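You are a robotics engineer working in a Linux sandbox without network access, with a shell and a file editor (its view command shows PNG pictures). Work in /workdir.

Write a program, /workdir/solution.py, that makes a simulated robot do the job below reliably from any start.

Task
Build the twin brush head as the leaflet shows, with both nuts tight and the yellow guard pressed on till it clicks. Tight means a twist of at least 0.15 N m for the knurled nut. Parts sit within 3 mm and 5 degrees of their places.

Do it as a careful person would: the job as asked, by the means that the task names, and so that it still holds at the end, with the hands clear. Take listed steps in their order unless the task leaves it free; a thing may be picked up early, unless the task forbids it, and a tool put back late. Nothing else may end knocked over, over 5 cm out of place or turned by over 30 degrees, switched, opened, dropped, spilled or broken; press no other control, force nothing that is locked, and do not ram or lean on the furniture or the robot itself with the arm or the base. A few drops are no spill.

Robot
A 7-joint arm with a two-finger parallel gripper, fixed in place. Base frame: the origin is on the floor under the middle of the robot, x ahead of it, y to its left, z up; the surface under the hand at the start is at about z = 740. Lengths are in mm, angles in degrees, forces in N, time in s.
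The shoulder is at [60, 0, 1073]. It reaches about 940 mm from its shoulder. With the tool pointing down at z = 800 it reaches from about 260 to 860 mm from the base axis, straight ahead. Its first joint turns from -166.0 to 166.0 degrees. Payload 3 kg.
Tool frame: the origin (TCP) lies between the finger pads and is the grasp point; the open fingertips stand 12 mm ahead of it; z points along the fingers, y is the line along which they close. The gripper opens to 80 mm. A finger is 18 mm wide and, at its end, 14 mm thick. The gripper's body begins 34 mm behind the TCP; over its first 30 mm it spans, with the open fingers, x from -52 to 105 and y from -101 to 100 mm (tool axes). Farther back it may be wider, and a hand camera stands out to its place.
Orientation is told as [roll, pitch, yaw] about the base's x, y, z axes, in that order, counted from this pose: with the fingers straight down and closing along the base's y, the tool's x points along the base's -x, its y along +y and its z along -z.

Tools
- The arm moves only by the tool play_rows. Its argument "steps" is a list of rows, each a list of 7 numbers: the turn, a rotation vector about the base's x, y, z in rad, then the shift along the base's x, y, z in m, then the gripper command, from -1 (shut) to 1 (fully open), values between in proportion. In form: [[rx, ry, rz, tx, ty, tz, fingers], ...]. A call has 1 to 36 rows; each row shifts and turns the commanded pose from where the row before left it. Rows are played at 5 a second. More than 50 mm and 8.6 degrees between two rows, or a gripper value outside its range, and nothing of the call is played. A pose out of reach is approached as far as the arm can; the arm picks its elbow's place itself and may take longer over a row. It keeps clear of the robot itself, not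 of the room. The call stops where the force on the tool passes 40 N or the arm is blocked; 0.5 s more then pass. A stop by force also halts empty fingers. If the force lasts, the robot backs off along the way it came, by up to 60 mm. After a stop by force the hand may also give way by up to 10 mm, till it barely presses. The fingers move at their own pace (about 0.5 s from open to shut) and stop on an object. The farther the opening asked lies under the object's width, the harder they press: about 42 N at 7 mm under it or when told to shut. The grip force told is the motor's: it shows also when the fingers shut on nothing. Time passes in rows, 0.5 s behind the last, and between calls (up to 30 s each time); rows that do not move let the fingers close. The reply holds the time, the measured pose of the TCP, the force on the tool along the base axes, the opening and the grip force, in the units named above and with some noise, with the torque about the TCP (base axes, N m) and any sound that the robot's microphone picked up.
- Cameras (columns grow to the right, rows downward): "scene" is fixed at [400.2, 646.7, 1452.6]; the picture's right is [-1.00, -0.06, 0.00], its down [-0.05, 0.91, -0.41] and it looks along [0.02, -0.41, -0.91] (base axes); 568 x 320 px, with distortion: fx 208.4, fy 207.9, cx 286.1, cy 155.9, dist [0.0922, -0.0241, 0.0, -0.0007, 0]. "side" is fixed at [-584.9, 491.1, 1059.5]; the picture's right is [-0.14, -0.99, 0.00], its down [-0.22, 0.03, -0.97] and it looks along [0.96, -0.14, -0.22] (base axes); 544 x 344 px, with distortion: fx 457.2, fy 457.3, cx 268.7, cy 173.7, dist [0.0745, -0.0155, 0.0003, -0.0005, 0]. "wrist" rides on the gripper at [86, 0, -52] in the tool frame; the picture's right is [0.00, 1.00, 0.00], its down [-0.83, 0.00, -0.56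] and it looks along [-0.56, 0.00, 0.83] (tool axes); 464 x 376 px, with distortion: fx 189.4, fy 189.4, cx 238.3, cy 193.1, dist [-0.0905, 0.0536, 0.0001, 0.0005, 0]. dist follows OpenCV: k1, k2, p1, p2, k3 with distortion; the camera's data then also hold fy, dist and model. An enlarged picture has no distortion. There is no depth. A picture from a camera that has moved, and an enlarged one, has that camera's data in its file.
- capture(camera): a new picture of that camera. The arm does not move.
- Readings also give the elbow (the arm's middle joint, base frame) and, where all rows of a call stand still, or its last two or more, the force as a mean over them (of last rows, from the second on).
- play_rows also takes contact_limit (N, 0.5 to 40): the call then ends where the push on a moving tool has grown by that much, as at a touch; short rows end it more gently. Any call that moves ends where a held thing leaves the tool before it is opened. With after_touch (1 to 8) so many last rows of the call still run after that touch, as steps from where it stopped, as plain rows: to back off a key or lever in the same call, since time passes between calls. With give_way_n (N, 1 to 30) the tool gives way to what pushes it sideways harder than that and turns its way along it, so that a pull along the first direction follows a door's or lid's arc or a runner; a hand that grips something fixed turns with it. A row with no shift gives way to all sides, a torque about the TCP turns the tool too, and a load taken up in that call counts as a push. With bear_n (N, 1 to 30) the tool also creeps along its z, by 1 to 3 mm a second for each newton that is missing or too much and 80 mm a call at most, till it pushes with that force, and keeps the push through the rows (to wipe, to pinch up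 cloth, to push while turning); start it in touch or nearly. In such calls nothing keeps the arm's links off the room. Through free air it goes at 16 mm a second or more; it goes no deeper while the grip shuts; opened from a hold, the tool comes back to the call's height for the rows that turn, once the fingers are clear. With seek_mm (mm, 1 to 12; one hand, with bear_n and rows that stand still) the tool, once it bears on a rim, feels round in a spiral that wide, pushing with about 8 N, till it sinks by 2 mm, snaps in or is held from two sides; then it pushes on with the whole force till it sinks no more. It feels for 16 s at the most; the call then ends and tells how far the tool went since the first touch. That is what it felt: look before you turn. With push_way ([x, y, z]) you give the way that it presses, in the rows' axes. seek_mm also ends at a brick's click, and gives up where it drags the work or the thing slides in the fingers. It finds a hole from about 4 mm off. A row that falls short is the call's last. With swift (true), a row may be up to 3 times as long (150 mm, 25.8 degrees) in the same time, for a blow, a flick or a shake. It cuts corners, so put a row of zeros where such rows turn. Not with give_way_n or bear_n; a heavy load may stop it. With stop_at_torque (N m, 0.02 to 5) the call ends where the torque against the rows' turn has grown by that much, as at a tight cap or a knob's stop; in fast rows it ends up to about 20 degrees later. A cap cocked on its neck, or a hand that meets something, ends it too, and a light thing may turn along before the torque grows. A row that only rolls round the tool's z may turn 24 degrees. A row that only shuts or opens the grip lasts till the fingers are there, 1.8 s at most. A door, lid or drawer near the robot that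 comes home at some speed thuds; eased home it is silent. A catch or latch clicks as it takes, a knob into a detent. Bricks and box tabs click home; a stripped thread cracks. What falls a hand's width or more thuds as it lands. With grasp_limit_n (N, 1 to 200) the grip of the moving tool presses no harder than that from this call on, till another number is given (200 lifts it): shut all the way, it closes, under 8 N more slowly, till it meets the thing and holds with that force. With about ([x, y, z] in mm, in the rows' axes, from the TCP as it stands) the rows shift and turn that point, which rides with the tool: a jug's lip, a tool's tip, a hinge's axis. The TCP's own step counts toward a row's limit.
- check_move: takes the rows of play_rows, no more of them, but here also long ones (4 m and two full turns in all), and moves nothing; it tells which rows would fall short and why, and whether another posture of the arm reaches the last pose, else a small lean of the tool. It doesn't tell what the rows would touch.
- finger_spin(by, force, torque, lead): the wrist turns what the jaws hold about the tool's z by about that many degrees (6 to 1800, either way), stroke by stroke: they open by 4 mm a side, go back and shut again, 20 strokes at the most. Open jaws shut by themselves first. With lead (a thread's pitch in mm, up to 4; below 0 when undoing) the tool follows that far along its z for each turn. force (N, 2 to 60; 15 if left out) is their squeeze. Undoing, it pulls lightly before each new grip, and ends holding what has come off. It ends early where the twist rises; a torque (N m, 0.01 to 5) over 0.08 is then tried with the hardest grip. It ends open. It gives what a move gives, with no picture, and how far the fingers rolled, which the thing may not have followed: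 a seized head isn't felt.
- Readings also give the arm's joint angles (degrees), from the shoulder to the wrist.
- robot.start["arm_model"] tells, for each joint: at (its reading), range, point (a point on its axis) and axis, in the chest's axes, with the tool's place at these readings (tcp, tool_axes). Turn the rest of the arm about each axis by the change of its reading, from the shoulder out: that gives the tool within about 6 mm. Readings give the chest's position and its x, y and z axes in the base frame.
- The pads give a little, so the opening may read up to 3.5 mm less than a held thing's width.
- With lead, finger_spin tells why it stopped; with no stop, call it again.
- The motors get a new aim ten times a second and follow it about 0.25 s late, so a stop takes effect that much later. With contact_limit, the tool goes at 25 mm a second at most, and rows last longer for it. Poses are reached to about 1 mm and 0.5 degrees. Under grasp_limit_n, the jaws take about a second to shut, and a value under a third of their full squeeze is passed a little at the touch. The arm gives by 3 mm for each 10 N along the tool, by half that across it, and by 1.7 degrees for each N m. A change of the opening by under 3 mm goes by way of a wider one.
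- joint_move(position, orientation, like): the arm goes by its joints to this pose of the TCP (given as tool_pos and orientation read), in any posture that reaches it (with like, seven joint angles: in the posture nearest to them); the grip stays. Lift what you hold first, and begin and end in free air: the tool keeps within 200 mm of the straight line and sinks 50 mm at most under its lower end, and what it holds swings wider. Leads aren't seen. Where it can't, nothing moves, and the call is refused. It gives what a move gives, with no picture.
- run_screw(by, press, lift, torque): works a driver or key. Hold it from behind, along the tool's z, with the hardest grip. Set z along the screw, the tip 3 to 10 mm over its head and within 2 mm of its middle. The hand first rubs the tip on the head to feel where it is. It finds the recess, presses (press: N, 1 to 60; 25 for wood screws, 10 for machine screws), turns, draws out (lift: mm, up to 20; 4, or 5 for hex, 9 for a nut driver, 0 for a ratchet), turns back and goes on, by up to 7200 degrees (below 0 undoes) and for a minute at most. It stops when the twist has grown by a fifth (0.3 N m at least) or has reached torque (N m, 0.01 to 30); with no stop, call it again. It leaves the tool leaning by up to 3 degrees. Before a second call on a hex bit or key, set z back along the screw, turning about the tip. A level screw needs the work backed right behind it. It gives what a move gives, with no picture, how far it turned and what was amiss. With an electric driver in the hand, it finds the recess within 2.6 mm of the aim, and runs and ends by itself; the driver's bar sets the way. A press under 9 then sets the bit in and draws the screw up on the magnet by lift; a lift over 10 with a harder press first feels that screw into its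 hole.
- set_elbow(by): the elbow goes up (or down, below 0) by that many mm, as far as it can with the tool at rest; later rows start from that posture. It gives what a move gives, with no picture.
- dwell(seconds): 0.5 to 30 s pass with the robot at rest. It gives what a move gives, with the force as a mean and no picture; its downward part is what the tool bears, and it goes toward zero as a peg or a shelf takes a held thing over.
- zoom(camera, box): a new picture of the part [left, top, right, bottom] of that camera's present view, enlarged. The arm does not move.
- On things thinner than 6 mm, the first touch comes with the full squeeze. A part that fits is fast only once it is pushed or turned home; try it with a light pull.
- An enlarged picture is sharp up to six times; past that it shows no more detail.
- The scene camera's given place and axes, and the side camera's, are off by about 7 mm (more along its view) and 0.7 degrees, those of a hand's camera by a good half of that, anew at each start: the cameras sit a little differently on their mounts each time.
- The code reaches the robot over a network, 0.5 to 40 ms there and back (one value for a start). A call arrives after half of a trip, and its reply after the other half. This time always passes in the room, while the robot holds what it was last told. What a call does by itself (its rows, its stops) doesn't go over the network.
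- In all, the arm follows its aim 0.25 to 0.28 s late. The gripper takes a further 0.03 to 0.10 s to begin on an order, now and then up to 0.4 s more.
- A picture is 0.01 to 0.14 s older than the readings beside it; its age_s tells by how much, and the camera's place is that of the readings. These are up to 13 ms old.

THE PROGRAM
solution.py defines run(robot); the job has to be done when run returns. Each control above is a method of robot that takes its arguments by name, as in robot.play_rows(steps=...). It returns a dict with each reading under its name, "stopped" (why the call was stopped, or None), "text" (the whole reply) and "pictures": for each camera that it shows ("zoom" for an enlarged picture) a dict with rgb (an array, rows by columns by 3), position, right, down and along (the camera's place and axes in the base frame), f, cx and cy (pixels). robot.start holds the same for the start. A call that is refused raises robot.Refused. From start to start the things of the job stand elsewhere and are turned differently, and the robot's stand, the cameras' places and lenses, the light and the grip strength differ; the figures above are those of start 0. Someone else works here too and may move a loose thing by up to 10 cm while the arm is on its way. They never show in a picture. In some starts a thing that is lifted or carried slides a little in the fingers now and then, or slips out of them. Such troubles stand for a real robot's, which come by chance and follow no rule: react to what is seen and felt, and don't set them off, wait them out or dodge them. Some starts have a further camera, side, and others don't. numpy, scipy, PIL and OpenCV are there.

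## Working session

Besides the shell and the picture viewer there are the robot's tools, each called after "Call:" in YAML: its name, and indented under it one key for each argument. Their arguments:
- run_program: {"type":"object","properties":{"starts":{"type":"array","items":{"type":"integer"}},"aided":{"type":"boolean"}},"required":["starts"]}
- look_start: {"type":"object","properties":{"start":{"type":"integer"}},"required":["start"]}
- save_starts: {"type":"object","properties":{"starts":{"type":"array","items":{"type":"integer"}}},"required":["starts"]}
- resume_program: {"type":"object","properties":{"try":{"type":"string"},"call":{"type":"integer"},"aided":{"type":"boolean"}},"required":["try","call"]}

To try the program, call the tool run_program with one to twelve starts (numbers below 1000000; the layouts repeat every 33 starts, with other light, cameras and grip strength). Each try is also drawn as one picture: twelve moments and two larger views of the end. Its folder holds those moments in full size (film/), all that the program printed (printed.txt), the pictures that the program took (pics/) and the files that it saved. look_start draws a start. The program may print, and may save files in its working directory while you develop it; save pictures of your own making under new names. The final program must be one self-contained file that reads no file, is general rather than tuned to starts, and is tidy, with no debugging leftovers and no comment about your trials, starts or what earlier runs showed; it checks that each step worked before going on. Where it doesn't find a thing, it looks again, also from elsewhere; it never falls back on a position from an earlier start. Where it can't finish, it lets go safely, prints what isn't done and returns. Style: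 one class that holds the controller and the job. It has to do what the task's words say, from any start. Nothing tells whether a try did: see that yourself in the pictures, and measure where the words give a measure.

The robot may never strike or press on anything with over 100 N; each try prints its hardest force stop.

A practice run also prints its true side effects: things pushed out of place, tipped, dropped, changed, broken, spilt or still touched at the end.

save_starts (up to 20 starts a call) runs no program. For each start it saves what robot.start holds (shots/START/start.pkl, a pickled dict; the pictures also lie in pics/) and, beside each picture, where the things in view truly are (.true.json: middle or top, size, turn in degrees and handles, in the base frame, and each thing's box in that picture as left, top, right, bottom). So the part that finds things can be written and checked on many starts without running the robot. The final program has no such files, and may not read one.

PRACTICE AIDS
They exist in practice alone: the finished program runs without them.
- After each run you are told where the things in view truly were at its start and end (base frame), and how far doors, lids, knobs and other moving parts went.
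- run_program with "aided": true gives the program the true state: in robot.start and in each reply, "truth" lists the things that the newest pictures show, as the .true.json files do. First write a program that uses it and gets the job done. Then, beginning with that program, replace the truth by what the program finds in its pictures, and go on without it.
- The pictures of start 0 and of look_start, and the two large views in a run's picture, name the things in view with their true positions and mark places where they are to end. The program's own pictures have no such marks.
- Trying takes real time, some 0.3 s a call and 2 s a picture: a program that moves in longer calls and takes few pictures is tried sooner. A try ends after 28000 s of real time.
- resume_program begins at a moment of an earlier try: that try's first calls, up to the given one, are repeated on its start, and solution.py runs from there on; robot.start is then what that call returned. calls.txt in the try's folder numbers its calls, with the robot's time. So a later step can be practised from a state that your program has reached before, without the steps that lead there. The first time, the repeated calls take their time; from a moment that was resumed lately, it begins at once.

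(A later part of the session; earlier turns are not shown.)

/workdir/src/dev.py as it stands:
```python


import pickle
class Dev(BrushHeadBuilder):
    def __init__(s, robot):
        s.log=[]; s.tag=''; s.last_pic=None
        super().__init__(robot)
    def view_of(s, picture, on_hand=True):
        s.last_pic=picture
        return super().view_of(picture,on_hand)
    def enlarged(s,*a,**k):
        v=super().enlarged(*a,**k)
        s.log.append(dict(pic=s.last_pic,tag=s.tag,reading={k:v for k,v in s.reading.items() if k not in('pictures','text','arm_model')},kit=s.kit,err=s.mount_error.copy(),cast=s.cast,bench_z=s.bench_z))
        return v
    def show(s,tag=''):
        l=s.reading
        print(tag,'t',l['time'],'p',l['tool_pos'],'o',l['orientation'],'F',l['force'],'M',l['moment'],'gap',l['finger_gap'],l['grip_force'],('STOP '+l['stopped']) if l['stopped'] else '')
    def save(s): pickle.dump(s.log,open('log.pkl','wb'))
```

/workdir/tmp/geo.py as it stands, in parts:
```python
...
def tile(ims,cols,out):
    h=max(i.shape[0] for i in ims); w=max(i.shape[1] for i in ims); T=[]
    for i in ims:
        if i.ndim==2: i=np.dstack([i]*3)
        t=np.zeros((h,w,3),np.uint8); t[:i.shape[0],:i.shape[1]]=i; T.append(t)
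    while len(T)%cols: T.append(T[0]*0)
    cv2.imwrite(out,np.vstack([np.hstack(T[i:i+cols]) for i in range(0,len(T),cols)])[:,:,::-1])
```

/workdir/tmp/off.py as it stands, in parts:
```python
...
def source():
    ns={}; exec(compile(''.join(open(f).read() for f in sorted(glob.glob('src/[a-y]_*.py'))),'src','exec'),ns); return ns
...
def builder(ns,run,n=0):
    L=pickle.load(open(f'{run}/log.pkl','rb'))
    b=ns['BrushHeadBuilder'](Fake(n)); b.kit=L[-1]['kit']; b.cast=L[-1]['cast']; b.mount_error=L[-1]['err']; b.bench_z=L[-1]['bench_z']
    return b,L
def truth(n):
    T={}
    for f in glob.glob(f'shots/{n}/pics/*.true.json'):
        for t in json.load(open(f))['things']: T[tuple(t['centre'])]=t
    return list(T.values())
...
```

```bash
cd /workdir && ls && cat mk.sh && wc -l src/* && cat src/a_head.py
```

```text
__pycache__
mk.sh
pics
runs
shots
solution.py
src
start0
tmp
cd /workdir; cat src/[a-y]_*.py src/dev.py $1 > solution.py; python3 -m py_compile solution.py
  300 src/a_head.py
   28 src/b_edges.py
   67 src/c_cal.py
   54 src/d_parts.py
   18 src/dev.py
   15 src/e_survey.py
  482 total
"""Builds the twin brush head: wheels and collars on two hex spindles, two nuts, two rollers, the guard.

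Lengths are in mm and angles in degrees. The 'kit frame' lies on the bench between the two spindles,
with x to the right and y to the rear as the leaflet shows the housing.
"""
from types import SimpleNamespace

import cv2
import numpy as np
from scipy.ndimage import gaussian_filter1d
from scipy.optimize import least_squares
from scipy.spatial.transform import Rotation

# The robot.
SHOULDER = np.array([60.0, 0.0, 1073.0])
FINGERS_DOWN = np.diag([-1.0, 1.0, -1.0])
WRIST_BACK, WRIST_ASIDE = 207.0, 88.0      # the wrist's centre, from the TCP
WRIST_NEAR, WRIST_FAR = 235.0, 708.0       # its easy distances from the shoulder
YAW_RANGE = (-95.0, 195.0)                 # the tool's yaw, from the bearing of the TCP
OPEN_FIELD = (0.18, 0.0, 0.84, 0.66)       # what the hand's camera sees past the fingers, in shares of its picture
BENCH_Z = 740.0

# The housing, in the kit frame.
DECK_Z, WASHER_Z, HEX_Z, STUD_Z = 39.6, 42.7, 125.0, 139.3
WASHER_RADIUS, STUD_TOP_RADIUS = 10.85, 3.05
SPINDLES = np.array([[-24.5, 0.0], [24.5, 0.0]])
ROLLER_PINS, ROLLER_PIN_Z = np.array([[-17.0, -52.0], [17.0, -52.0]]), 76.0
GUARD_PINS, GUARD_PIN_Z = np.array([[-40.0, 47.5], [40.0, 47.5]]), 56.0

# The round parts: height, width, the radius of the top face, and the bore (hex: half the width across flats).
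WHEEL = dict(height=14.0, width=57.0, face=12.0, bore=6.4, hexagon=True)
PARTS = {
    "steel wheel": SimpleNamespace(**WHEEL),
    "brass wheel": SimpleNamespace(**WHEEL),
    "red wheel": SimpleNamespace(**WHEEL),
    "collar": SimpleNamespace(height=14.0, width=24.0, face=12.0, bore=6.4, hexagon=True),
    "nut": SimpleNamespace(height=21.0, width=24.0, face=11.7, bore=4.2, hexagon=False),
    "roller": SimpleNamespace(height=40.0, width=22.0, face=10.9, bore=4.6, hexagon=False),
}


class BrushHeadBuilder:
    def __init__(self, robot):
        self.robot = robot
        self.reading = robot.start
        self.yaw = self.nearest_yaw(robot.start["orientation"][2], self.bearing(self.pos) + 45)
        self.grip = 1.0
        self.bench_z = BENCH_Z
        self.lens = robot.start["pictures"]["wrist"]
        axes = self.camera_axes(self.lens)
        self.mount = (self.axes.T @ (self.lens["position"] - self.pos), self.axes.T @ axes)
        self.mount_error = np.zeros(6)
        self.cast = None
        self.kit = None

    # ------------------------------------------------------------------ geometry

    @staticmethod
    def turn(axis, degrees):
        return Rotation.from_euler(axis, degrees, degrees=True).as_matrix()

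    @staticmethod
    def heading(degrees):
        a = np.radians(degrees)
        return np.stack([np.cos(a), np.sin(a), np.zeros_like(a)], -1)

    @staticmethod
    def bearing(point):
        return float(np.degrees(np.arctan2(point[1] - SHOULDER[1], point[0] - SHOULDER[0])))

    @staticmethod
    def radius(point):
        return float(np.hypot(point[0] - SHOULDER[0], point[1] - SHOULDER[1]))

    @staticmethod
    def nearest_yaw(yaw, wanted, period=360.0):
        return float(wanted + (yaw - wanted + period / 2) % period - period / 2)

    def ring(self, radius, z=0.0, centre=(0.0, 0.0), count=24):
        return np.array([*centre, z]) + radius * self.heading(np.arange(count) * 360.0 / count)

    def placed(self, pose, points):
        """Points of a thing that stands on the bench at pose (x, y, yaw), in the base frame."""
        return np.asarray(points, float) @ self.turn("z", pose[2]).T + [pose[0], pose[1], self.bench_z]

    # ------------------------------------------------------------------ motion

    @property
    def pos(self):
        return np.array(self.reading["tool_pos"], float)

    @property
    def axes(self):
        return self.turn("xyz", self.reading["orientation"]) @ FINGERS_DOWN

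    def attitude(self, yaw, pitch=0.0):
        """The tool's axes; a pitch above 0 lifts the side of the camera."""
        return self.turn("z", yaw) @ self.turn("y", pitch) @ FINGERS_DOWN

    def lean_needed(self, point):
        """The least outward lean of the fingers (inward below 0) with which the arm reaches a point."""
        leans = np.array(sorted(range(-40, 41), key=abs), float)
        s, c = np.sin(np.radians(leans)), np.cos(np.radians(leans))
        span = np.hypot(self.radius(point) - WRIST_BACK * s - WRIST_ASIDE * c,
                        point[2] + WRIST_BACK * c - WRIST_ASIDE * s - SHOULDER[2])
        return leans[np.argmin(np.maximum(0, np.maximum(WRIST_NEAR - span, span - WRIST_FAR)))]

    def leaning(self, point, yaw):
        """The tool's axes at a yaw, leaning no more than the reach to the point demands."""
        sideways = self.heading(self.bearing(point) - 90)
        return Rotation.from_rotvec(np.radians(self.lean_needed(point)) * sideways).as_matrix() @ self.attitude(yaw)

    def play(self, rows, **options):
        for first in range(0, len(rows), 36):
            steps = [[float(v) for v in row] for row in rows[first:first + 36]]
            self.reading = self.robot.play_rows(steps=steps, **options)
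            if self.reading["stopped"]:
                break
        self.yaw = self.nearest_yaw(self.reading["orientation"][2], self.yaw)
        return not self.reading["stopped"]

    def follow(self, poses, step=45.0, rest=0, **options):
        """Moves the tool through (point, axes) pairs; False if something stopped it."""
        rows, here, axes = [], self.pos, self.axes
        for point, goal in poses:
            shift = np.asarray(point, float) - here
            twist = Rotation.from_matrix(goal @ axes.T).as_rotvec()
            count = int(max(np.linalg.norm(shift) / step, np.degrees(np.linalg.norm(twist)) / 8.4)) + 1
            rows += [[*(twist / count), *(shift / count / 1000), self.grip]] * count
            here, axes = np.asarray(point, float), goal
        return self.play(rows + [[0, 0, 0, 0, 0, 0, self.grip]] * rest, **options)

    def shift(self, by, **options):
        return self.follow([(self.pos + by, self.axes)], **options)

    def travel(self, point, yaw, pitch=None, over=0.0, rest=0):
        """Goes to a point in free air, round the robot's own axis and at a height of at least 'over'."""
        start, point = self.pos, np.asarray(point, float)
        first = np.array([self.radius(start), self.bearing(start), max(start[2], over), self.yaw])
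        last = np.array([self.radius(point), self.bearing(point), max(point[2], over), yaw])
        way = np.abs(last - first)
        length = np.linalg.norm([way[0], np.radians(way[1]) * max(first[0], last[0]), way[2]])
        count = int(max(length / 44, way[3] / 8)) + 1
        poses = []
        for share in np.linspace(0, 1, count + 1)[0 if start[2] < over - 2 else 1:]:
            r, bearing, z, turned = first + share * (last - first)
            via = np.array([*(SHOULDER + r * self.heading(bearing))[:2], z])
            poses.append((via, self.leaning(via, turned)))
        if point[2] >= over:
            poses.pop()
        poses.append((point, self.leaning(point, yaw) if pitch is None else self.attitude(yaw, pitch)))
        self.yaw = yaw
        if not self.follow(poses, rest=rest):
            raise RuntimeError(f"the arm was stopped on its way: {self.reading['stopped']}")

    # ------------------------------------------------------------------ cameras

    @staticmethod
    def camera_axes(picture):
        u, _, vt = np.linalg.svd(np.array([picture["right"], picture["down"], picture["along"]], float).T)
        return u @ vt

    def view_of(self, picture, on_hand=True):
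        """A picture with its camera, and its colours as logarithms: a = red / green, b = green / blue."""
        rgb = np.asarray(picture["rgb"], np.float32)
        logs = np.log(cv2.GaussianBlur(rgb, (0, 0), 0.7) + 5)
        a, b, light = logs[..., 0] - logs[..., 1], logs[..., 1] - logs[..., 2], logs.mean(2)
        wood = (a > 0.1) & (a < 0.4) & (b > 0.2) & (b < 0.55) & (light > 3.9)
        cast = self.cast if on_hand else None
        if cast is None:
            cast = (np.median(a[wood]) - 0.19, np.median(b[wood]) - 0.27) if wood.mean() > 0.02 else (0.03, 0.06)
        view = SimpleNamespace(
            rgb=rgb, a=a - cast[0], b=b - cast[1], cast=cast,
            light=light - np.median(light[wood] if wood.mean() > 0.02 else light),
            focal=np.array([picture["f"], picture.get("fy", picture["f"])]),
            middle=np.array([picture["cx"], picture["cy"]]), dist=picture.get("dist"),
            told=(np.array(picture["position"], float), self.camera_axes(picture)))
        self.correct(view, self.mount_error if on_hand else np.zeros(6))
        return view

    @staticmethod
    def correct(view, error):
        """Sets a view's camera to its told place plus an error of the mount (shift and turn, camera axes)."""
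        place, axes = view.told
        view.place = place + axes @ error[:3]
        view.axes = axes @ Rotation.from_rotvec(np.radians(error[3:])).as_matrix()

    @staticmethod
    def project(view, points):
        local = (np.asarray(points, float) - view.place) @ view.axes
        flat = local[..., :2] / np.maximum(local[..., 2:], 1e-3)
        if view.dist is not None:
            k1, k2, p1, p2, k3 = view.dist
            x, y = flat[..., 0], flat[..., 1]
            r = x * x + y * y
            gain = np.where(r < 3, 1 + r * (k1 + r * (k2 + r * k3)), 10)
            flat = np.stack([x * gain + 2 * p1 * x * y + p2 * (r + 2 * x * x),
                             y * gain + 2 * p2 * x * y + p1 * (r + 2 * y * y)], -1)
        return view.middle + view.focal * flat

    def sample(self, view, image, points):
        """An image's values at a 2-D array of points in space; NaN outside the picture."""
        pixels = np.clip(self.project(view, points), -9, 9999).astype(np.float32)
        return cv2.remap(np.asarray(image, np.float32), pixels[..., 0], pixels[..., 1], cv2.INTER_LINEAR,
                         borderMode=cv2.BORDER_CONSTANT, borderValue=(np.nan,) * 3)

    def grid(self, centre, half, cell, height):
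        """Points of a level square over the bench; rows run along y and columns along x."""
        steps = np.arange(-round(half / cell), round(half / cell) + 1) * cell
        x, y = np.meshgrid(centre[0] + steps, centre[1] + steps)
        return np.stack([x, y, np.full_like(x, self.bench_z + height, dtype=float)], -1)

    def enlarged(self, box=OPEN_FIELD):
        """A picture from the hand's camera of a box given as shares of its width and height."""
        box = np.tile(self.lens["rgb"].shape[1::-1], 2) * np.asarray(box, float)
        return self.view_of(self.robot.zoom(camera="wrist", box=box.tolist())["pictures"]["zoom"])

    def look(self, points):
        """A picture from the hand's camera, enlarged on the given points."""
        lens = self.view_of(self.lens)
        lens.told = (self.pos + self.axes @ self.mount[0], self.axes @ self.mount[1])
        self.correct(lens, self.mount_error)
        shares = np.clip(self.project(lens, points) / lens.rgb.shape[1::-1], 0, 1)
        half = np.maximum(np.ptp(shares, axis=0) / 2, 1 / 12)
        middle = np.clip((shares.min(0) + shares.max(0)) / 2, half, 1 - half)
        return self.enlarged([*(middle - half), *(middle + half)])

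    @staticmethod
    def ramp(values, low, high):
        return np.clip((values - low) / (high - low), 0, 1)

    def green(self, view):
        return self.ramp(view.a, -0.05, -0.14) * self.ramp(view.b, -0.02, 0.06)

    def grey(self, view):
        return self.ramp(np.hypot(view.a + 0.02, view.b + 0.04), 0.24, 0.14)

    def match(self, view, probes, centre, reach, cell, yaws):
        """The pose (x, y, yaw) at which probes (image, points, weight) score best, and that score."""
        span = max(np.linalg.norm(points[:, :2], axis=1).max() for _, points, _ in probes)
        inner, margin = round(reach / cell), int(span / cell) + 2
        size, layers = 2 * inner + 1, []
        for image, points, weight in probes:
            for z in np.unique(points[:, 2]):
                layer = self.sample(view, image, self.grid(centre, (inner + margin) * cell, cell, z))
                layers.append((np.nan_to_num(layer) * weight / len(points), points[points[:, 2] == z]))
        best = (None, -np.inf)
        for yaw in yaws:
            score, turn = np.zeros((size, size), np.float32), self.turn("z", yaw)
            for layer, points in layers:
                for column, row, _ in np.rint(points @ turn.T / cell).astype(int) + margin:
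                    score += layer[row:row + size, column:column + size]
            row, column = np.unravel_index(score.argmax(), score.shape)
            if score.max() > best[1]:
                best = (np.array([centre[0] + (column - inner) * cell, centre[1] + (row - inner) * cell, yaw]),
                        float(score.max()))
        return best

    # ------------------------------------------------------------------ the housing

    def green_patches(self, view):
        """Middles of green patches within reach that are about as large as the housing, likeliest first."""
        points = self.grid((400, 0), 850, 5, 35)
        mask = (self.sample(view, self.green(view), points) > 0.5).astype(np.uint8)
        _, labels, stats, _ = cv2.connectedComponentsWithStats(cv2.morphologyEx(mask, cv2.MORPH_CLOSE, np.ones((5, 5))))
        patches = [(abs(np.log(area * 25 / 18000)), points[labels == label].mean(0))
                   for label, area in enumerate(stats[:, 4]) if label and 4000 < area * 25 < 45000]
        return [middle for _, middle in sorted(patches, key=lambda patch: patch[0])
                if 300 < self.radius(middle) < 820 and abs(self.bearing(middle)) < 110]

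    def housing_pose(self, view, near):
        deck = np.array([[x, y, DECK_Z] for x in range(-62, 63, 31) for y in (-60, -30, 25, 53)], float)
        around = np.array([[x, y, 10] for x in range(-60, 61, 30) for y in (-80, 74)]
                          + [[x, y, 10] for x in (-88, 88) for y in range(-50, 51, 25)], float)
        washers = np.vstack([self.ring(9, WASHER_Z, xy, 12) for xy in SPINDLES])
        tips = np.array([[*xy, ROLLER_PIN_Z] for xy in ROLLER_PINS] + [[*xy, GUARD_PIN_Z] for xy in GUARD_PINS]
                        + [[*xy, STUD_Z] for xy in SPINDLES])
        green, steel = self.green(view), self.grey(view)
        probes = [(green, deck, 1.0), (green, around, -0.7), (steel, washers, 1.0), (steel, tips, 0.7)]
        pose, _ = self.match(view, probes, near, 70, 2, np.arange(0, 360, 3))
        return self.match(view, probes, pose, 4, 0.5, pose[2] + np.arange(-4, 4.1, 0.5))

    def find_housing(self):
        def views():
            for name, picture in self.robot.start["pictures"].items():
                yield self.view_of(picture, name == "wrist")
            for bearing in (0, 50, -50):
                self.travel([*(SHOULDER + 450 * self.heading(bearing))[:2], self.bench_z + 320], bearing)
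                yield self.enlarged((0, 0, 1, 1))

        for view in views():
            for near in self.green_patches(view):
                bearing = self.bearing(near)
                self.travel([*(near - 10 * self.heading(bearing))[:2], self.bench_z + 260], bearing, rest=1)
                close = self.look(self.ring(150, near[2], near[:2]))
                pose, score = self.housing_pose(close, near)
                if score > 1.5:
                    self.kit, self.cast = pose, close.cast
                    return
        raise RuntimeError("the green housing was not found")
```

```bash
cd /workdir && cat src/b_edges.py src/c_cal.py src/d_parts.py src/e_survey.py src/dev.py tmp/off.py tmp/x4.py tmp/grid.py
```

```text
    def edges(self, view, image, points, normals, tangents, reach, falling=True):
        """Finds the edge in an image near each point of an outline, within reach to either side of it.

        Gives a function of the points' assumed places that tells their distances from those edges, in mm,
        and the edges' strengths. With 'falling', only a drop along the normal counts as an edge.
        """
        pixels = self.project(view, points)
        across = (self.project(view, points + 0.1 * tangents) - pixels) @ [[0, 1], [-1, 0]]
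        across *= (np.sign(np.sum(across * (self.project(view, points + 0.1 * normals) - pixels), 1))
                   / np.linalg.norm(across, axis=1))[:, None]
        pixel_size = (points - view.place) @ view.axes[:, 2] / view.focal[0]
        span = max(reach / np.median(pixel_size), 1.5)
        blur = max(1.0, span / 12)
        steps = np.arange(-span - 3 * blur, span + 3 * blur, blur / 2)
        lines = (pixels[:, None] + steps[:, None] * across[:, None]).astype(np.float32)
        profile = cv2.remap(np.asarray(image, np.float32), lines[..., 0], lines[..., 1], cv2.INTER_LINEAR,
                            borderMode=cv2.BORDER_CONSTANT, borderValue=(np.nan,) * 3)
        slope = 5 * gaussian_filter1d(profile, 2, axis=1, order=1, mode="nearest")
        slope = np.nan_to_num(-slope if falling else np.linalg.norm(np.atleast_3d(slope), axis=2))
        peak = np.argmax(slope * np.where(np.abs(steps) < span, 1 - 0.5 * (steps / span) ** 2, 0), 1)
        peak, rows = np.clip(peak, 2, len(steps) - 3), np.arange(len(points))
        peak += np.argmax([slope[rows, peak + k] for k in (-1, 0, 1)], 0) - 1
        before, top, after = (slope[rows, peak + k] for k in (-1, 0, 1))
        shift = steps[peak] + blur / 4 * (before - after) / np.minimum(before - 2 * top + after, -1e-9)
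        strength = np.where((top >= before) & (top >= after), np.maximum(top, 0), 0)
        shift = np.where(strength > 0, shift, 0)
        return (lambda places: (np.sum((self.project(view, places) - pixels) * across, 1) - shift) * pixel_size), strength

    def clear_of_spindles(self, view, points):
        """Which points the camera sees past the bare spindles."""
        sight = view.place - points
        sight = (sight * ((self.bench_z + STUD_Z - points[:, 2]) / sight[:, 2])[:, None])[:, :2]
        clear = np.ones(len(points), bool)
        for xy in SPINDLES:
            offset = self.placed(self.kit, [*xy, 0])[:2] - points[:, :2]
            share = np.clip(np.sum(offset * sight, 1) / np.maximum(np.sum(sight ** 2, 1), 1e-6), 0, 1)
            clear &= np.linalg.norm(share[:, None] * sight - offset, axis=1) > 8.5
        return clear

    def fit_housing(self, views):
        """Fits the housing's pose, the bench's height and the camera's mount to the washers and stud tops."""
        def adopt(x):
            self.kit, self.bench_z, self.mount_error = x[:3], x[3], x[4:]
            for view in views:
                self.correct(view, self.mount_error)

        def misfit(x):
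            adopt(x)
            return np.concatenate([gap(self.placed(self.kit, points))[good] for gap, points, good in found]
                                  + [[(x[3] - BENCH_Z) * 0.3], x[4:7] * 0.02, x[7:] * 0.2])

        spokes = np.vstack([self.ring(1, count=36)] * 2)
        washers = np.vstack([self.ring(WASHER_RADIUS, WASHER_Z, xy, 36) for xy in SPINDLES])
        studs = np.vstack([self.ring(STUD_TOP_RADIUS, STUD_Z, xy, 36) for xy in SPINDLES])
        x = np.r_[self.kit, self.bench_z, self.mount_error]
        for reach in (7, 4, 2, 1.5, 1, 0.7):
            found, normals = [], spokes @ self.turn("z", self.kit[2]).T
            tangents = np.cross([0, 0, 1], normals)
            for view in views:
                points = self.placed(self.kit, washers)
                gap, strength = self.edges(view, view.rgb[..., 0] / 150, points, normals, tangents, reach)
                found.append((gap, washers, (strength > 0.05) & self.clear_of_spindles(view, points)))
                if reach <= 2:
                    colours = np.dstack([2 * view.a, 2 * view.b, view.light])
                    gap, strength = self.edges(view, colours, self.placed(self.kit, studs), normals, tangents,
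                                               reach, falling=False)
                    found.append((gap, studs, strength > 0.08))
            x = least_squares(misfit, x, loss="cauchy", f_scale=reach / 6, max_nfev=15).x
        return np.sum(np.abs(misfit(x)) < 0.25) / (len(views) * (len(washers) + len(studs)))

    def calibrate(self):
        """Looks at the housing from all round, which tells its place and how the camera sits on the hand."""
        for nudge in (0, 20):
            middle = self.placed(self.kit, [0, 0, 0])
            corners = self.placed(self.kit, [[x, y, z] for x in (-42, 42) for y in (-18, 18) for z in (DECK_Z, STUD_Z + 8)])
            views = []
            for turned, pitch, back in ((-75, 0, 0), (-20, -22, 25), (15, 0, -50), (60, 28, -30),
                                        (105, 0, 10), (150, -22, 0), (185, 10, -10)):
                yaw = self.bearing(middle) + turned - nudge
                self.travel(middle - back * self.heading(yaw) + [0, 0, 195], yaw, pitch, rest=5)
                views.append(self.look(corners))
            self.quality = self.fit_housing(views)
            if self.quality > 0.4:
                return
            self.bench_z, self.mount_error = BENCH_Z, np.zeros(6)
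            self.find_housing()
        raise RuntimeError("the housing could not be measured")

    def set_opening(self, opening, **options):
        self.grip = float(np.clip(opening / 40 - 1, -1, 1))
        return self.play([[0, 0, 0, 0, 0, 0, self.grip]] * 2, **options)

    def in_hand(self, points):
        return self.pos + np.asarray(points, float) @ self.axes.T

    # ------------------------------------------------------------------ the round parts

    def outline(self, kind):
        """Points and normals of a part's rim and bore, on its top face; a hex bore has a flat toward x."""
        part = PARTS[kind]
        spokes = self.ring(1, count=48)
        if part.hexagon:
            normals = np.repeat(self.ring(1, count=6), 8, 0)
            bore = part.bore * normals + np.tile(np.linspace(-2.8, 2.8, 8), 6)[:, None] * np.cross([0, 0, 1], normals)
        else:
            normals, bore = spokes, part.bore * spokes
        return np.vstack([part.face * spokes, bore]), np.vstack([spokes, normals])

    def fit_face(self, view, kind, middle, axes, reach, slack):
        """Fits a part's top face to a picture, from a guess of its middle and axes that is good to 'reach'.

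        'slack' is how far the height (mm) and the tilts about the guess's x and y (degrees) may be off.
        Gives the middle, the axes and the share of the outline that was seen there.
        """
        points, normals = self.outline(kind)
        logs = np.log(view.rgb + 8)

        cell, span = 0.25, PARTS[kind].face + 1
        plane = self.grid((0, 0), reach + span, cell, -self.bench_z) @ axes.T + middle
        flat = cv2.GaussianBlur(self.sample(view, logs, plane), (0, 0), 1.5)
        down, right = np.nan_to_num(np.gradient(flat, axis=(0, 1)))
        margin, best = round(span / cell), (-1, None)
        size = len(flat) - 2 * margin
        for spin in range(-30, 30, 5) if PARTS[kind].hexagon else (0,):
            score, turn = np.zeros((size, size)), self.turn("z", spin)
            for (column, row, _), normal in zip(np.rint(points @ turn.T / cell).astype(int) + margin, normals @ turn.T):
                window = np.s_[row:row + size, column:column + size]
                score += np.sqrt(np.linalg.norm(right[window] * normal[0] + down[window] * normal[1], axis=2))
            row, column = np.unravel_index(score.argmax(), score.shape)
            if score.max() > best[0]:
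                best = (score.max(), np.array([(column - size // 2) * cell, (row - size // 2) * cell, 0, 0, 0, spin]))

        def pose(x):
            return middle + axes @ x[:3], axes @ self.turn("xy", x[3:5]) @ self.turn("z", x[5])

        def misfit(x):
            centre, turned = pose(x)
            return np.r_[gap(centre + points @ turned.T)[good], 0.1 * x[2:5] / slack, 1e-3 * x[5]]

        x = best[1]
        for near in (1.0, 0.7, 0.4, 0.3):
            centre, turned = pose(x)
            outward = normals @ turned.T
            gap, strength = self.edges(view, logs, centre + points @ turned.T, outward,
                                       np.cross(turned[:, 2], outward), near, falling=False)
            good = strength > 0.05
            x = least_squares(misfit, x, loss="cauchy", f_scale=near / 4, max_nfev=15).x
        return *pose(x), np.sum(np.abs(misfit(x)[:-4]) < 0.15) / len(points)

    # ------------------------------------------------------------------ the bench

    def look_down_on(self, target):
        """A wide picture of the bench round a point, from as nearly above it as the arm reaches."""
        bearing = self.bearing(target)
        distance = np.clip(self.radius(target) + 55, 420, 700)
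        pitch = 16 - np.degrees(np.arctan2(self.radius(target) + 68 - distance, 320))
        point = SHOULDER + distance * self.heading(bearing)
        self.travel([point[0], point[1], self.bench_z + 255], bearing, float(np.clip(pitch, -5, 35)), rest=2)
        return self.enlarged()

    def survey_views(self, offset=0.0):
        spots = [(x, -190) for x in range(-340, 500, 195)] + [(x, 20) for x in range(440, -400, -195)]
        return [self.look_down_on(self.placed(self.kit, [x + offset, y + offset / 2, 0])) for x, y in spots]


import pickle
class Dev(BrushHeadBuilder):
    def __init__(s, robot):
        s.log=[]; s.tag=''; s.last_pic=None
        super().__init__(robot)
    def view_of(s, picture, on_hand=True):
        s.last_pic=picture
        return super().view_of(picture,on_hand)
    def enlarged(s,*a,**k):
        v=super().enlarged(*a,**k)
        s.log.append(dict(pic=s.last_pic,tag=s.tag,reading={k:v for k,v in s.reading.items() if k not in('pictures','text','arm_model')},kit=s.kit,err=s.mount_error.copy(),cast=s.cast,bench_z=s.bench_z))
        return v
    def show(s,tag=''):
        l=s.reading
        print(tag,'t',l['time'],'p',l['tool_pos'],'o',l['orientation'],'F',l['force'],'M',l['moment'],'gap',l['finger_gap'],l['grip_force'],('STOP '+l['stopped']) if l['stopped'] else '')
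    def save(s): pickle.dump(s.log,open('log.pkl','wb'))
import sys,pickle,re,glob,json
sys.path.insert(0,'tmp')
from geo import tile
import numpy as np, cv2
def load(path='solution.py'):
    ns={}; exec(compile(open(path).read(),path,'exec'),ns); return ns
def source():
    ns={}; exec(compile(''.join(open(f).read() for f in sorted(glob.glob('src/[a-y]_*.py'))),'src','exec'),ns); return ns
class Fake:
    def __init__(s,n): s.start=pickle.load(open(f'shots/{n}/start.pkl','rb'))
def builder(ns,run,n=0):
    L=pickle.load(open(f'{run}/log.pkl','rb'))
    b=ns['BrushHeadBuilder'](Fake(n)); b.kit=L[-1]['kit']; b.cast=L[-1]['cast']; b.mount_error=L[-1]['err']; b.bench_z=L[-1]['bench_z']
    return b,L
def truth(n):
    T={}
    for f in glob.glob(f'shots/{n}/pics/*.true.json'):
        for t in json.load(open(f))['things']: T[tuple(t['centre'])]=t
    return list(T.values())
def u8(x): return np.clip(np.nan_to_num(x),0,255).astype(np.uint8)
def run(robot):
    b=Dev(robot); np.set_printoptions(suppress=True,precision=2)
    try:
        b.tag='find'; b.find_housing(); b.tag='cal'; b.calibrate(); print(b.kit,b.bench_z,b.mount_error,b.quality)
        b.tag='survey'; b.survey_views()
    finally: b.save()
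import sys, cv2, numpy as np
# grid.py out cols scale files...
out=sys.argv[1]; cols=int(sys.argv[2]); sc=float(sys.argv[3]); fs=sys.argv[4:]
ims=[cv2.imread(f) for f in fs]
h=max(i.shape[0] for i in ims); w=max(i.shape[1] for i in ims)
T=[]
for f,i in zip(fs,ims):
    t=np.zeros((h,w,3),np.uint8); t[:i.shape[0],:i.shape[1]]=i
    t=cv2.resize(t,None,fx=sc,fy=sc,interpolation=cv2.INTER_AREA if sc<1 else cv2.INTER_CUBIC)
    cv2.putText(t,f.split('/')[-1][:-4],(3,12),0,0.45,(0,255,0),1)
    T.append(t)
while len(T)%cols: T.append(T[0]*0)
cv2.imwrite(out,np.vstack([np.hstack(T[i:i+cols]) for i in range(0,len(T),cols)]))
```

```bash
cd /workdir && cat tmp/geo.py; ls runs runs/010_start3 start0/pics shots/3 shots/3/pics; nproc; python3 - <<'E'
import sys; sys.path.insert(0,'tmp')
from off import *
ns=source()
b,L=builder(ns,'runs/010_start3',3)
ims=[l['pic']['rgb'] for l in L if l['tag']=='survey']
print(ims[0].shape, L[-1]['pic']['f'])
for t in truth(3): print(t)
E
```

```text
import numpy as np, cv2, pickle
from scipy.spatial.transform import Rotation as Rot
class Cam:
    def __init__(s,p,corr=None):
        s.rgb=p['rgb']; A=np.array([p['right'],p['down'],p['along']],float).T
        u,_,vt=np.linalg.svd(A); s.A0=u@vt; s.c0=np.array(p['position'],float)
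        s.f=p['f']; s.fy=p.get('fy',p['f']); s.cx=p['cx']; s.cy=p['cy']; s.dist=p.get('dist'); s.set(corr)
    def set(s,corr):
        if corr is None: corr=np.zeros(6)
        s.c=s.c0+s.A0@corr[:3]; s.A=s.A0@Rot.from_rotvec(np.radians(corr[3:6])).as_matrix()
    def proj(s,X):
        d=(np.asarray(X,float)-s.c)@s.A; x=d[...,0]/d[...,2]; y=d[...,1]/d[...,2]
        if s.dist is not None:
            k1,k2,p1,p2,k3=s.dist; r=x*x+y*y; g=1+r*(k1+r*(k2+r*k3))
            x,y=x*g+2*p1*x*y+p2*(r+2*x*x), y*g+p1*(r+2*y*y)+2*p2*x*y
        return np.stack([s.cx+s.f*x,s.cy+s.fy*y],-1)
    def ray(s,u):
        u=np.asarray(u,float); d=np.stack([(u[...,0]-s.cx)/s.f,(u[...,1]-s.cy)/s.fy,np.ones(u.shape[:-1])],-1)@s.A.T
        return d/np.linalg.norm(d,axis=-1,keepdims=True)
    def hit(s,u,z):
        d=s.ray(u); return s.c+d*((z-s.c[2])/d[...,2])[...,None]
    def ortho(s,c,half,res,yaw=0):
        n=int(half/res); g=np.arange(-n,n+1)*res; a=np.radians(yaw); U,V=np.meshgrid(g,-g)
        X=np.stack([c[0]+U*np.cos(a)-V*np.sin(a),c[1]+U*np.sin(a)+V*np.cos(a),np.full_like(U,c[2])],-1)
        m=s.proj(X).astype(np.float32); return cv2.remap(s.rgb,m[...,0],m[...,1],cv2.INTER_CUBIC)
def tri(cams,us):
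    A=np.zeros((3,3)); b=np.zeros(3)
    for c,u in zip(cams,us):
        d=c.ray(u); M=np.eye(3)-np.outer(d,d); A+=M; b+=M@c.c
    return np.linalg.solve(A,b)
def tile(ims,cols,out):
    h=max(i.shape[0] for i in ims); w=max(i.shape[1] for i in ims); T=[]
    for i in ims:
        if i.ndim==2: i=np.dstack([i]*3)
        t=np.zeros((h,w,3),np.uint8); t[:i.shape[0],:i.shape[1]]=i; T.append(t)
    while len(T)%cols: T.append(T[0]*0)
    cv2.imwrite(out,np.vstack([np.hstack(T[i:i+cols]) for i in range(0,len(T),cols)])[:,:,::-1])
runs:
002_start0
003_start4
004_start0
005_start0
006_start0
007_start0
007_start1
007_start3
007_start4
008_start0
008_start5
009_start0
010_start10
010_start12
010_start14
010_start3
010_start6
010_start9

runs/010_start3:
calls.txt
film
film.png
log.pkl
pics
printed.txt
solution.py

shots/3:
pics
start.pkl

shots/3/pics:
000_scene.json
000_scene.png
000_scene.true.json
000_side.json
000_side.png
000_side.true.json
000_wrist.json
000_wrist.png
000_wrist.true.json

start0/pics:
000_scene.json
000_scene.png
000_side.json
000_side.png
000_wrist.json
000_wrist.png
2
(380, 464, 3) 276.0
{'name': 'steel wire wheel', 'centre': [179.0, 551.0, 747.0], 'size': [57.0, 58.0, 14.0], 'yaw': 159.0, 'tilt': 0, 'foot_top_z': [740.0, 754.0], 'box': [236, 236, 255, 257]}
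{'name': 'spacer collar', 'centre': [363.0, 283.0, 747.0], 'size': [24.0, 24.0, 14.0], 'yaw': -7.0, 'tilt': 0, 'foot_top_z': [740.0, 754.0], 'box': [240, 154, 246, 161]}
{'name': 'steel wire wheel', 'centre': [73.0, 477.0, 747.0], 'size': [57.0, 58.0, 14.0], 'yaw': 102.0, 'tilt': 0, 'foot_top_z': [740.0, 754.0], 'box': [276, 230, 293, 250]}
{'name': 'spacer collar', 'centre': [317.0, 318.0, 747.0], 'size': [24.0, 24.0, 14.0], 'yaw': 132.0, 'tilt': 0, 'foot_top_z': [740.0, 754.0], 'box': [245, 166, 251, 173]}
{'name': 'brass wire wheel', 'centre': [212.0, 404.0, 747.0], 'size': [57.0, 58.0, 14.0], 'yaw': 125.0, 'tilt': 0, 'foot_top_z': [740.0, 754.0], 'box': [252, 193, 268, 209]}
{'name': 'spacer collar', 'centre': [744.0, 432.0, 747.0], 'size': [24.0, 24.0, 14.0], 'yaw': 140.0, 'tilt': 0, 'foot_top_z': [740.0, 754.0], 'box': [136, 145, 145, 152]}
{'name': 'brass wire wheel', 'centre': [86.0, 631.0, 747.0], 'size': [57.0, 58.0, 14.0], 'yaw': -58.0, 'tilt': 0, 'foot_top_z': [740.0, 754.0], 'box': [247, 278, 267, 303]}
{'name': 'spacer collar', 'centre': [373.0, 331.0, 747.0], 'size': [24.0, 24.0, 14.0], 'yaw': 57.0, 'tilt': 0, 'foot_top_z': [740.0, 754.0], 'box': [231, 163, 238, 169]}
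{'name': 'red nylon wheel', 'centre': [99.0, 349.0, 747.0], 'size': [57.0, 58.0, 14.0], 'yaw': -118.0, 'tilt': 0, 'foot_top_z': [740.0, 754.0], 'box': [287, 194, 303, 210]}
{'name': 'spacer collar', 'centre': [424.0, 309.0, 747.0], 'size': [24.0, 24.0, 14.0], 'yaw': 116.0, 'tilt': 0, 'foot_top_z': [740.0, 754.0], 'box': [223, 154, 230, 160]}
{'name': 'red nylon wheel', 'centre': [341.0, 658.0, 747.0], 'size': [57.0, 58.0, 14.0], 'yaw': -163.0, 'tilt': 0, 'foot_top_z': [740.0, 754.0], 'box': [173, 245, 193, 267]}
{'name': 'spacer collar', 'centre': [478.0, 623.0, 747.0], 'size': [24.0, 24.0, 14.0], 'yaw': -125.0, 'tilt': 0, 'foot_top_z': [740.0, 754.0], 'box': [153, 221, 163, 229]}
{'name': 'guide roller', 'centre': [427.0, 599.0, 760.0], 'size': [22.0, 22.0, 40.0], 'yaw': -119.0, 'tilt': 0, 'foot_top_z': [740.0, 780.0], 'box': [167, 220, 180, 229]}
{'name': 'guide roller', 'centre': [553.0, 599.0, 760.0], 'size': [22.0, 22.0, 40.0], 'yaw': 71.0, 'tilt': 0, 'foot_top_z': [740.0, 780.0], 'box': [136, 203, 151, 212]}
{'name': 'knurled nut', 'centre': [633.0, 658.0, 750.0], 'size': [24.0, 24.0, 21.0], 'yaw': 168.0, 'tilt': 0, 'foot_top_z': [740.0, 761.0], 'box': [107, 209, 119, 217]}
{'name': 'knurled nut', 'centre': [438.0, 359.0, 750.0], 'size': [24.0, 24.0, 21.0], 'yaw': -44.0, 'tilt': 0, 'foot_top_z': [740.0, 761.0], 'box': [212, 161, 220, 169]}
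```

View /workdir/start0/pics/000_scene.png

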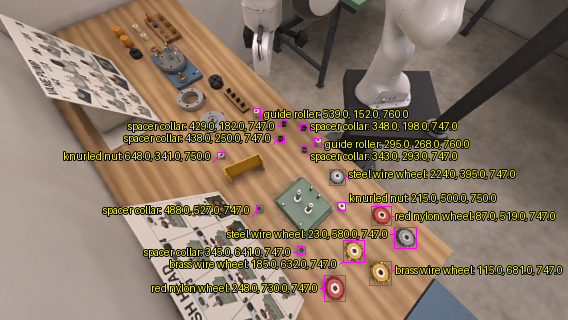

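```bash
cd /workdir && python3 - <<'E'
import sys; sys.path.insert(0,'tmp')
from off import *
ns=source()
b,L=builder(ns,'runs/010_start3',3)
ims=[l['pic']['rgb'] for l in L if l['tag']=='survey']
tile(ims,4,'tmp/v.png')
E
cat runs/010_start3/calls.txt | tail -25
```

```text
12 20.0 s zoom
13 23.1 s play_rows
14 23.2 s zoom
15 26.3 s play_rows
16 26.3 s zoom
17 32.3 s play_rows
18 32.3 s zoom
19 35.1 s play_rows
20 35.1 s zoom
21 37.6 s play_rows
22 37.6 s zoom
23 40.0 s play_rows
24 40.0 s zoom
25 41.5 s play_rows
26 41.5 s zoom
27 43.3 s play_rows
28 43.3 s zoom
29 44.9 s play_rows
30 44.9 s zoom
31 46.8 s play_rows
32 46.8 s zoom
33 49.4 s play_rows
34 49.4 s zoom
35 51.7 s play_rows
36 51.7 s zoom
```

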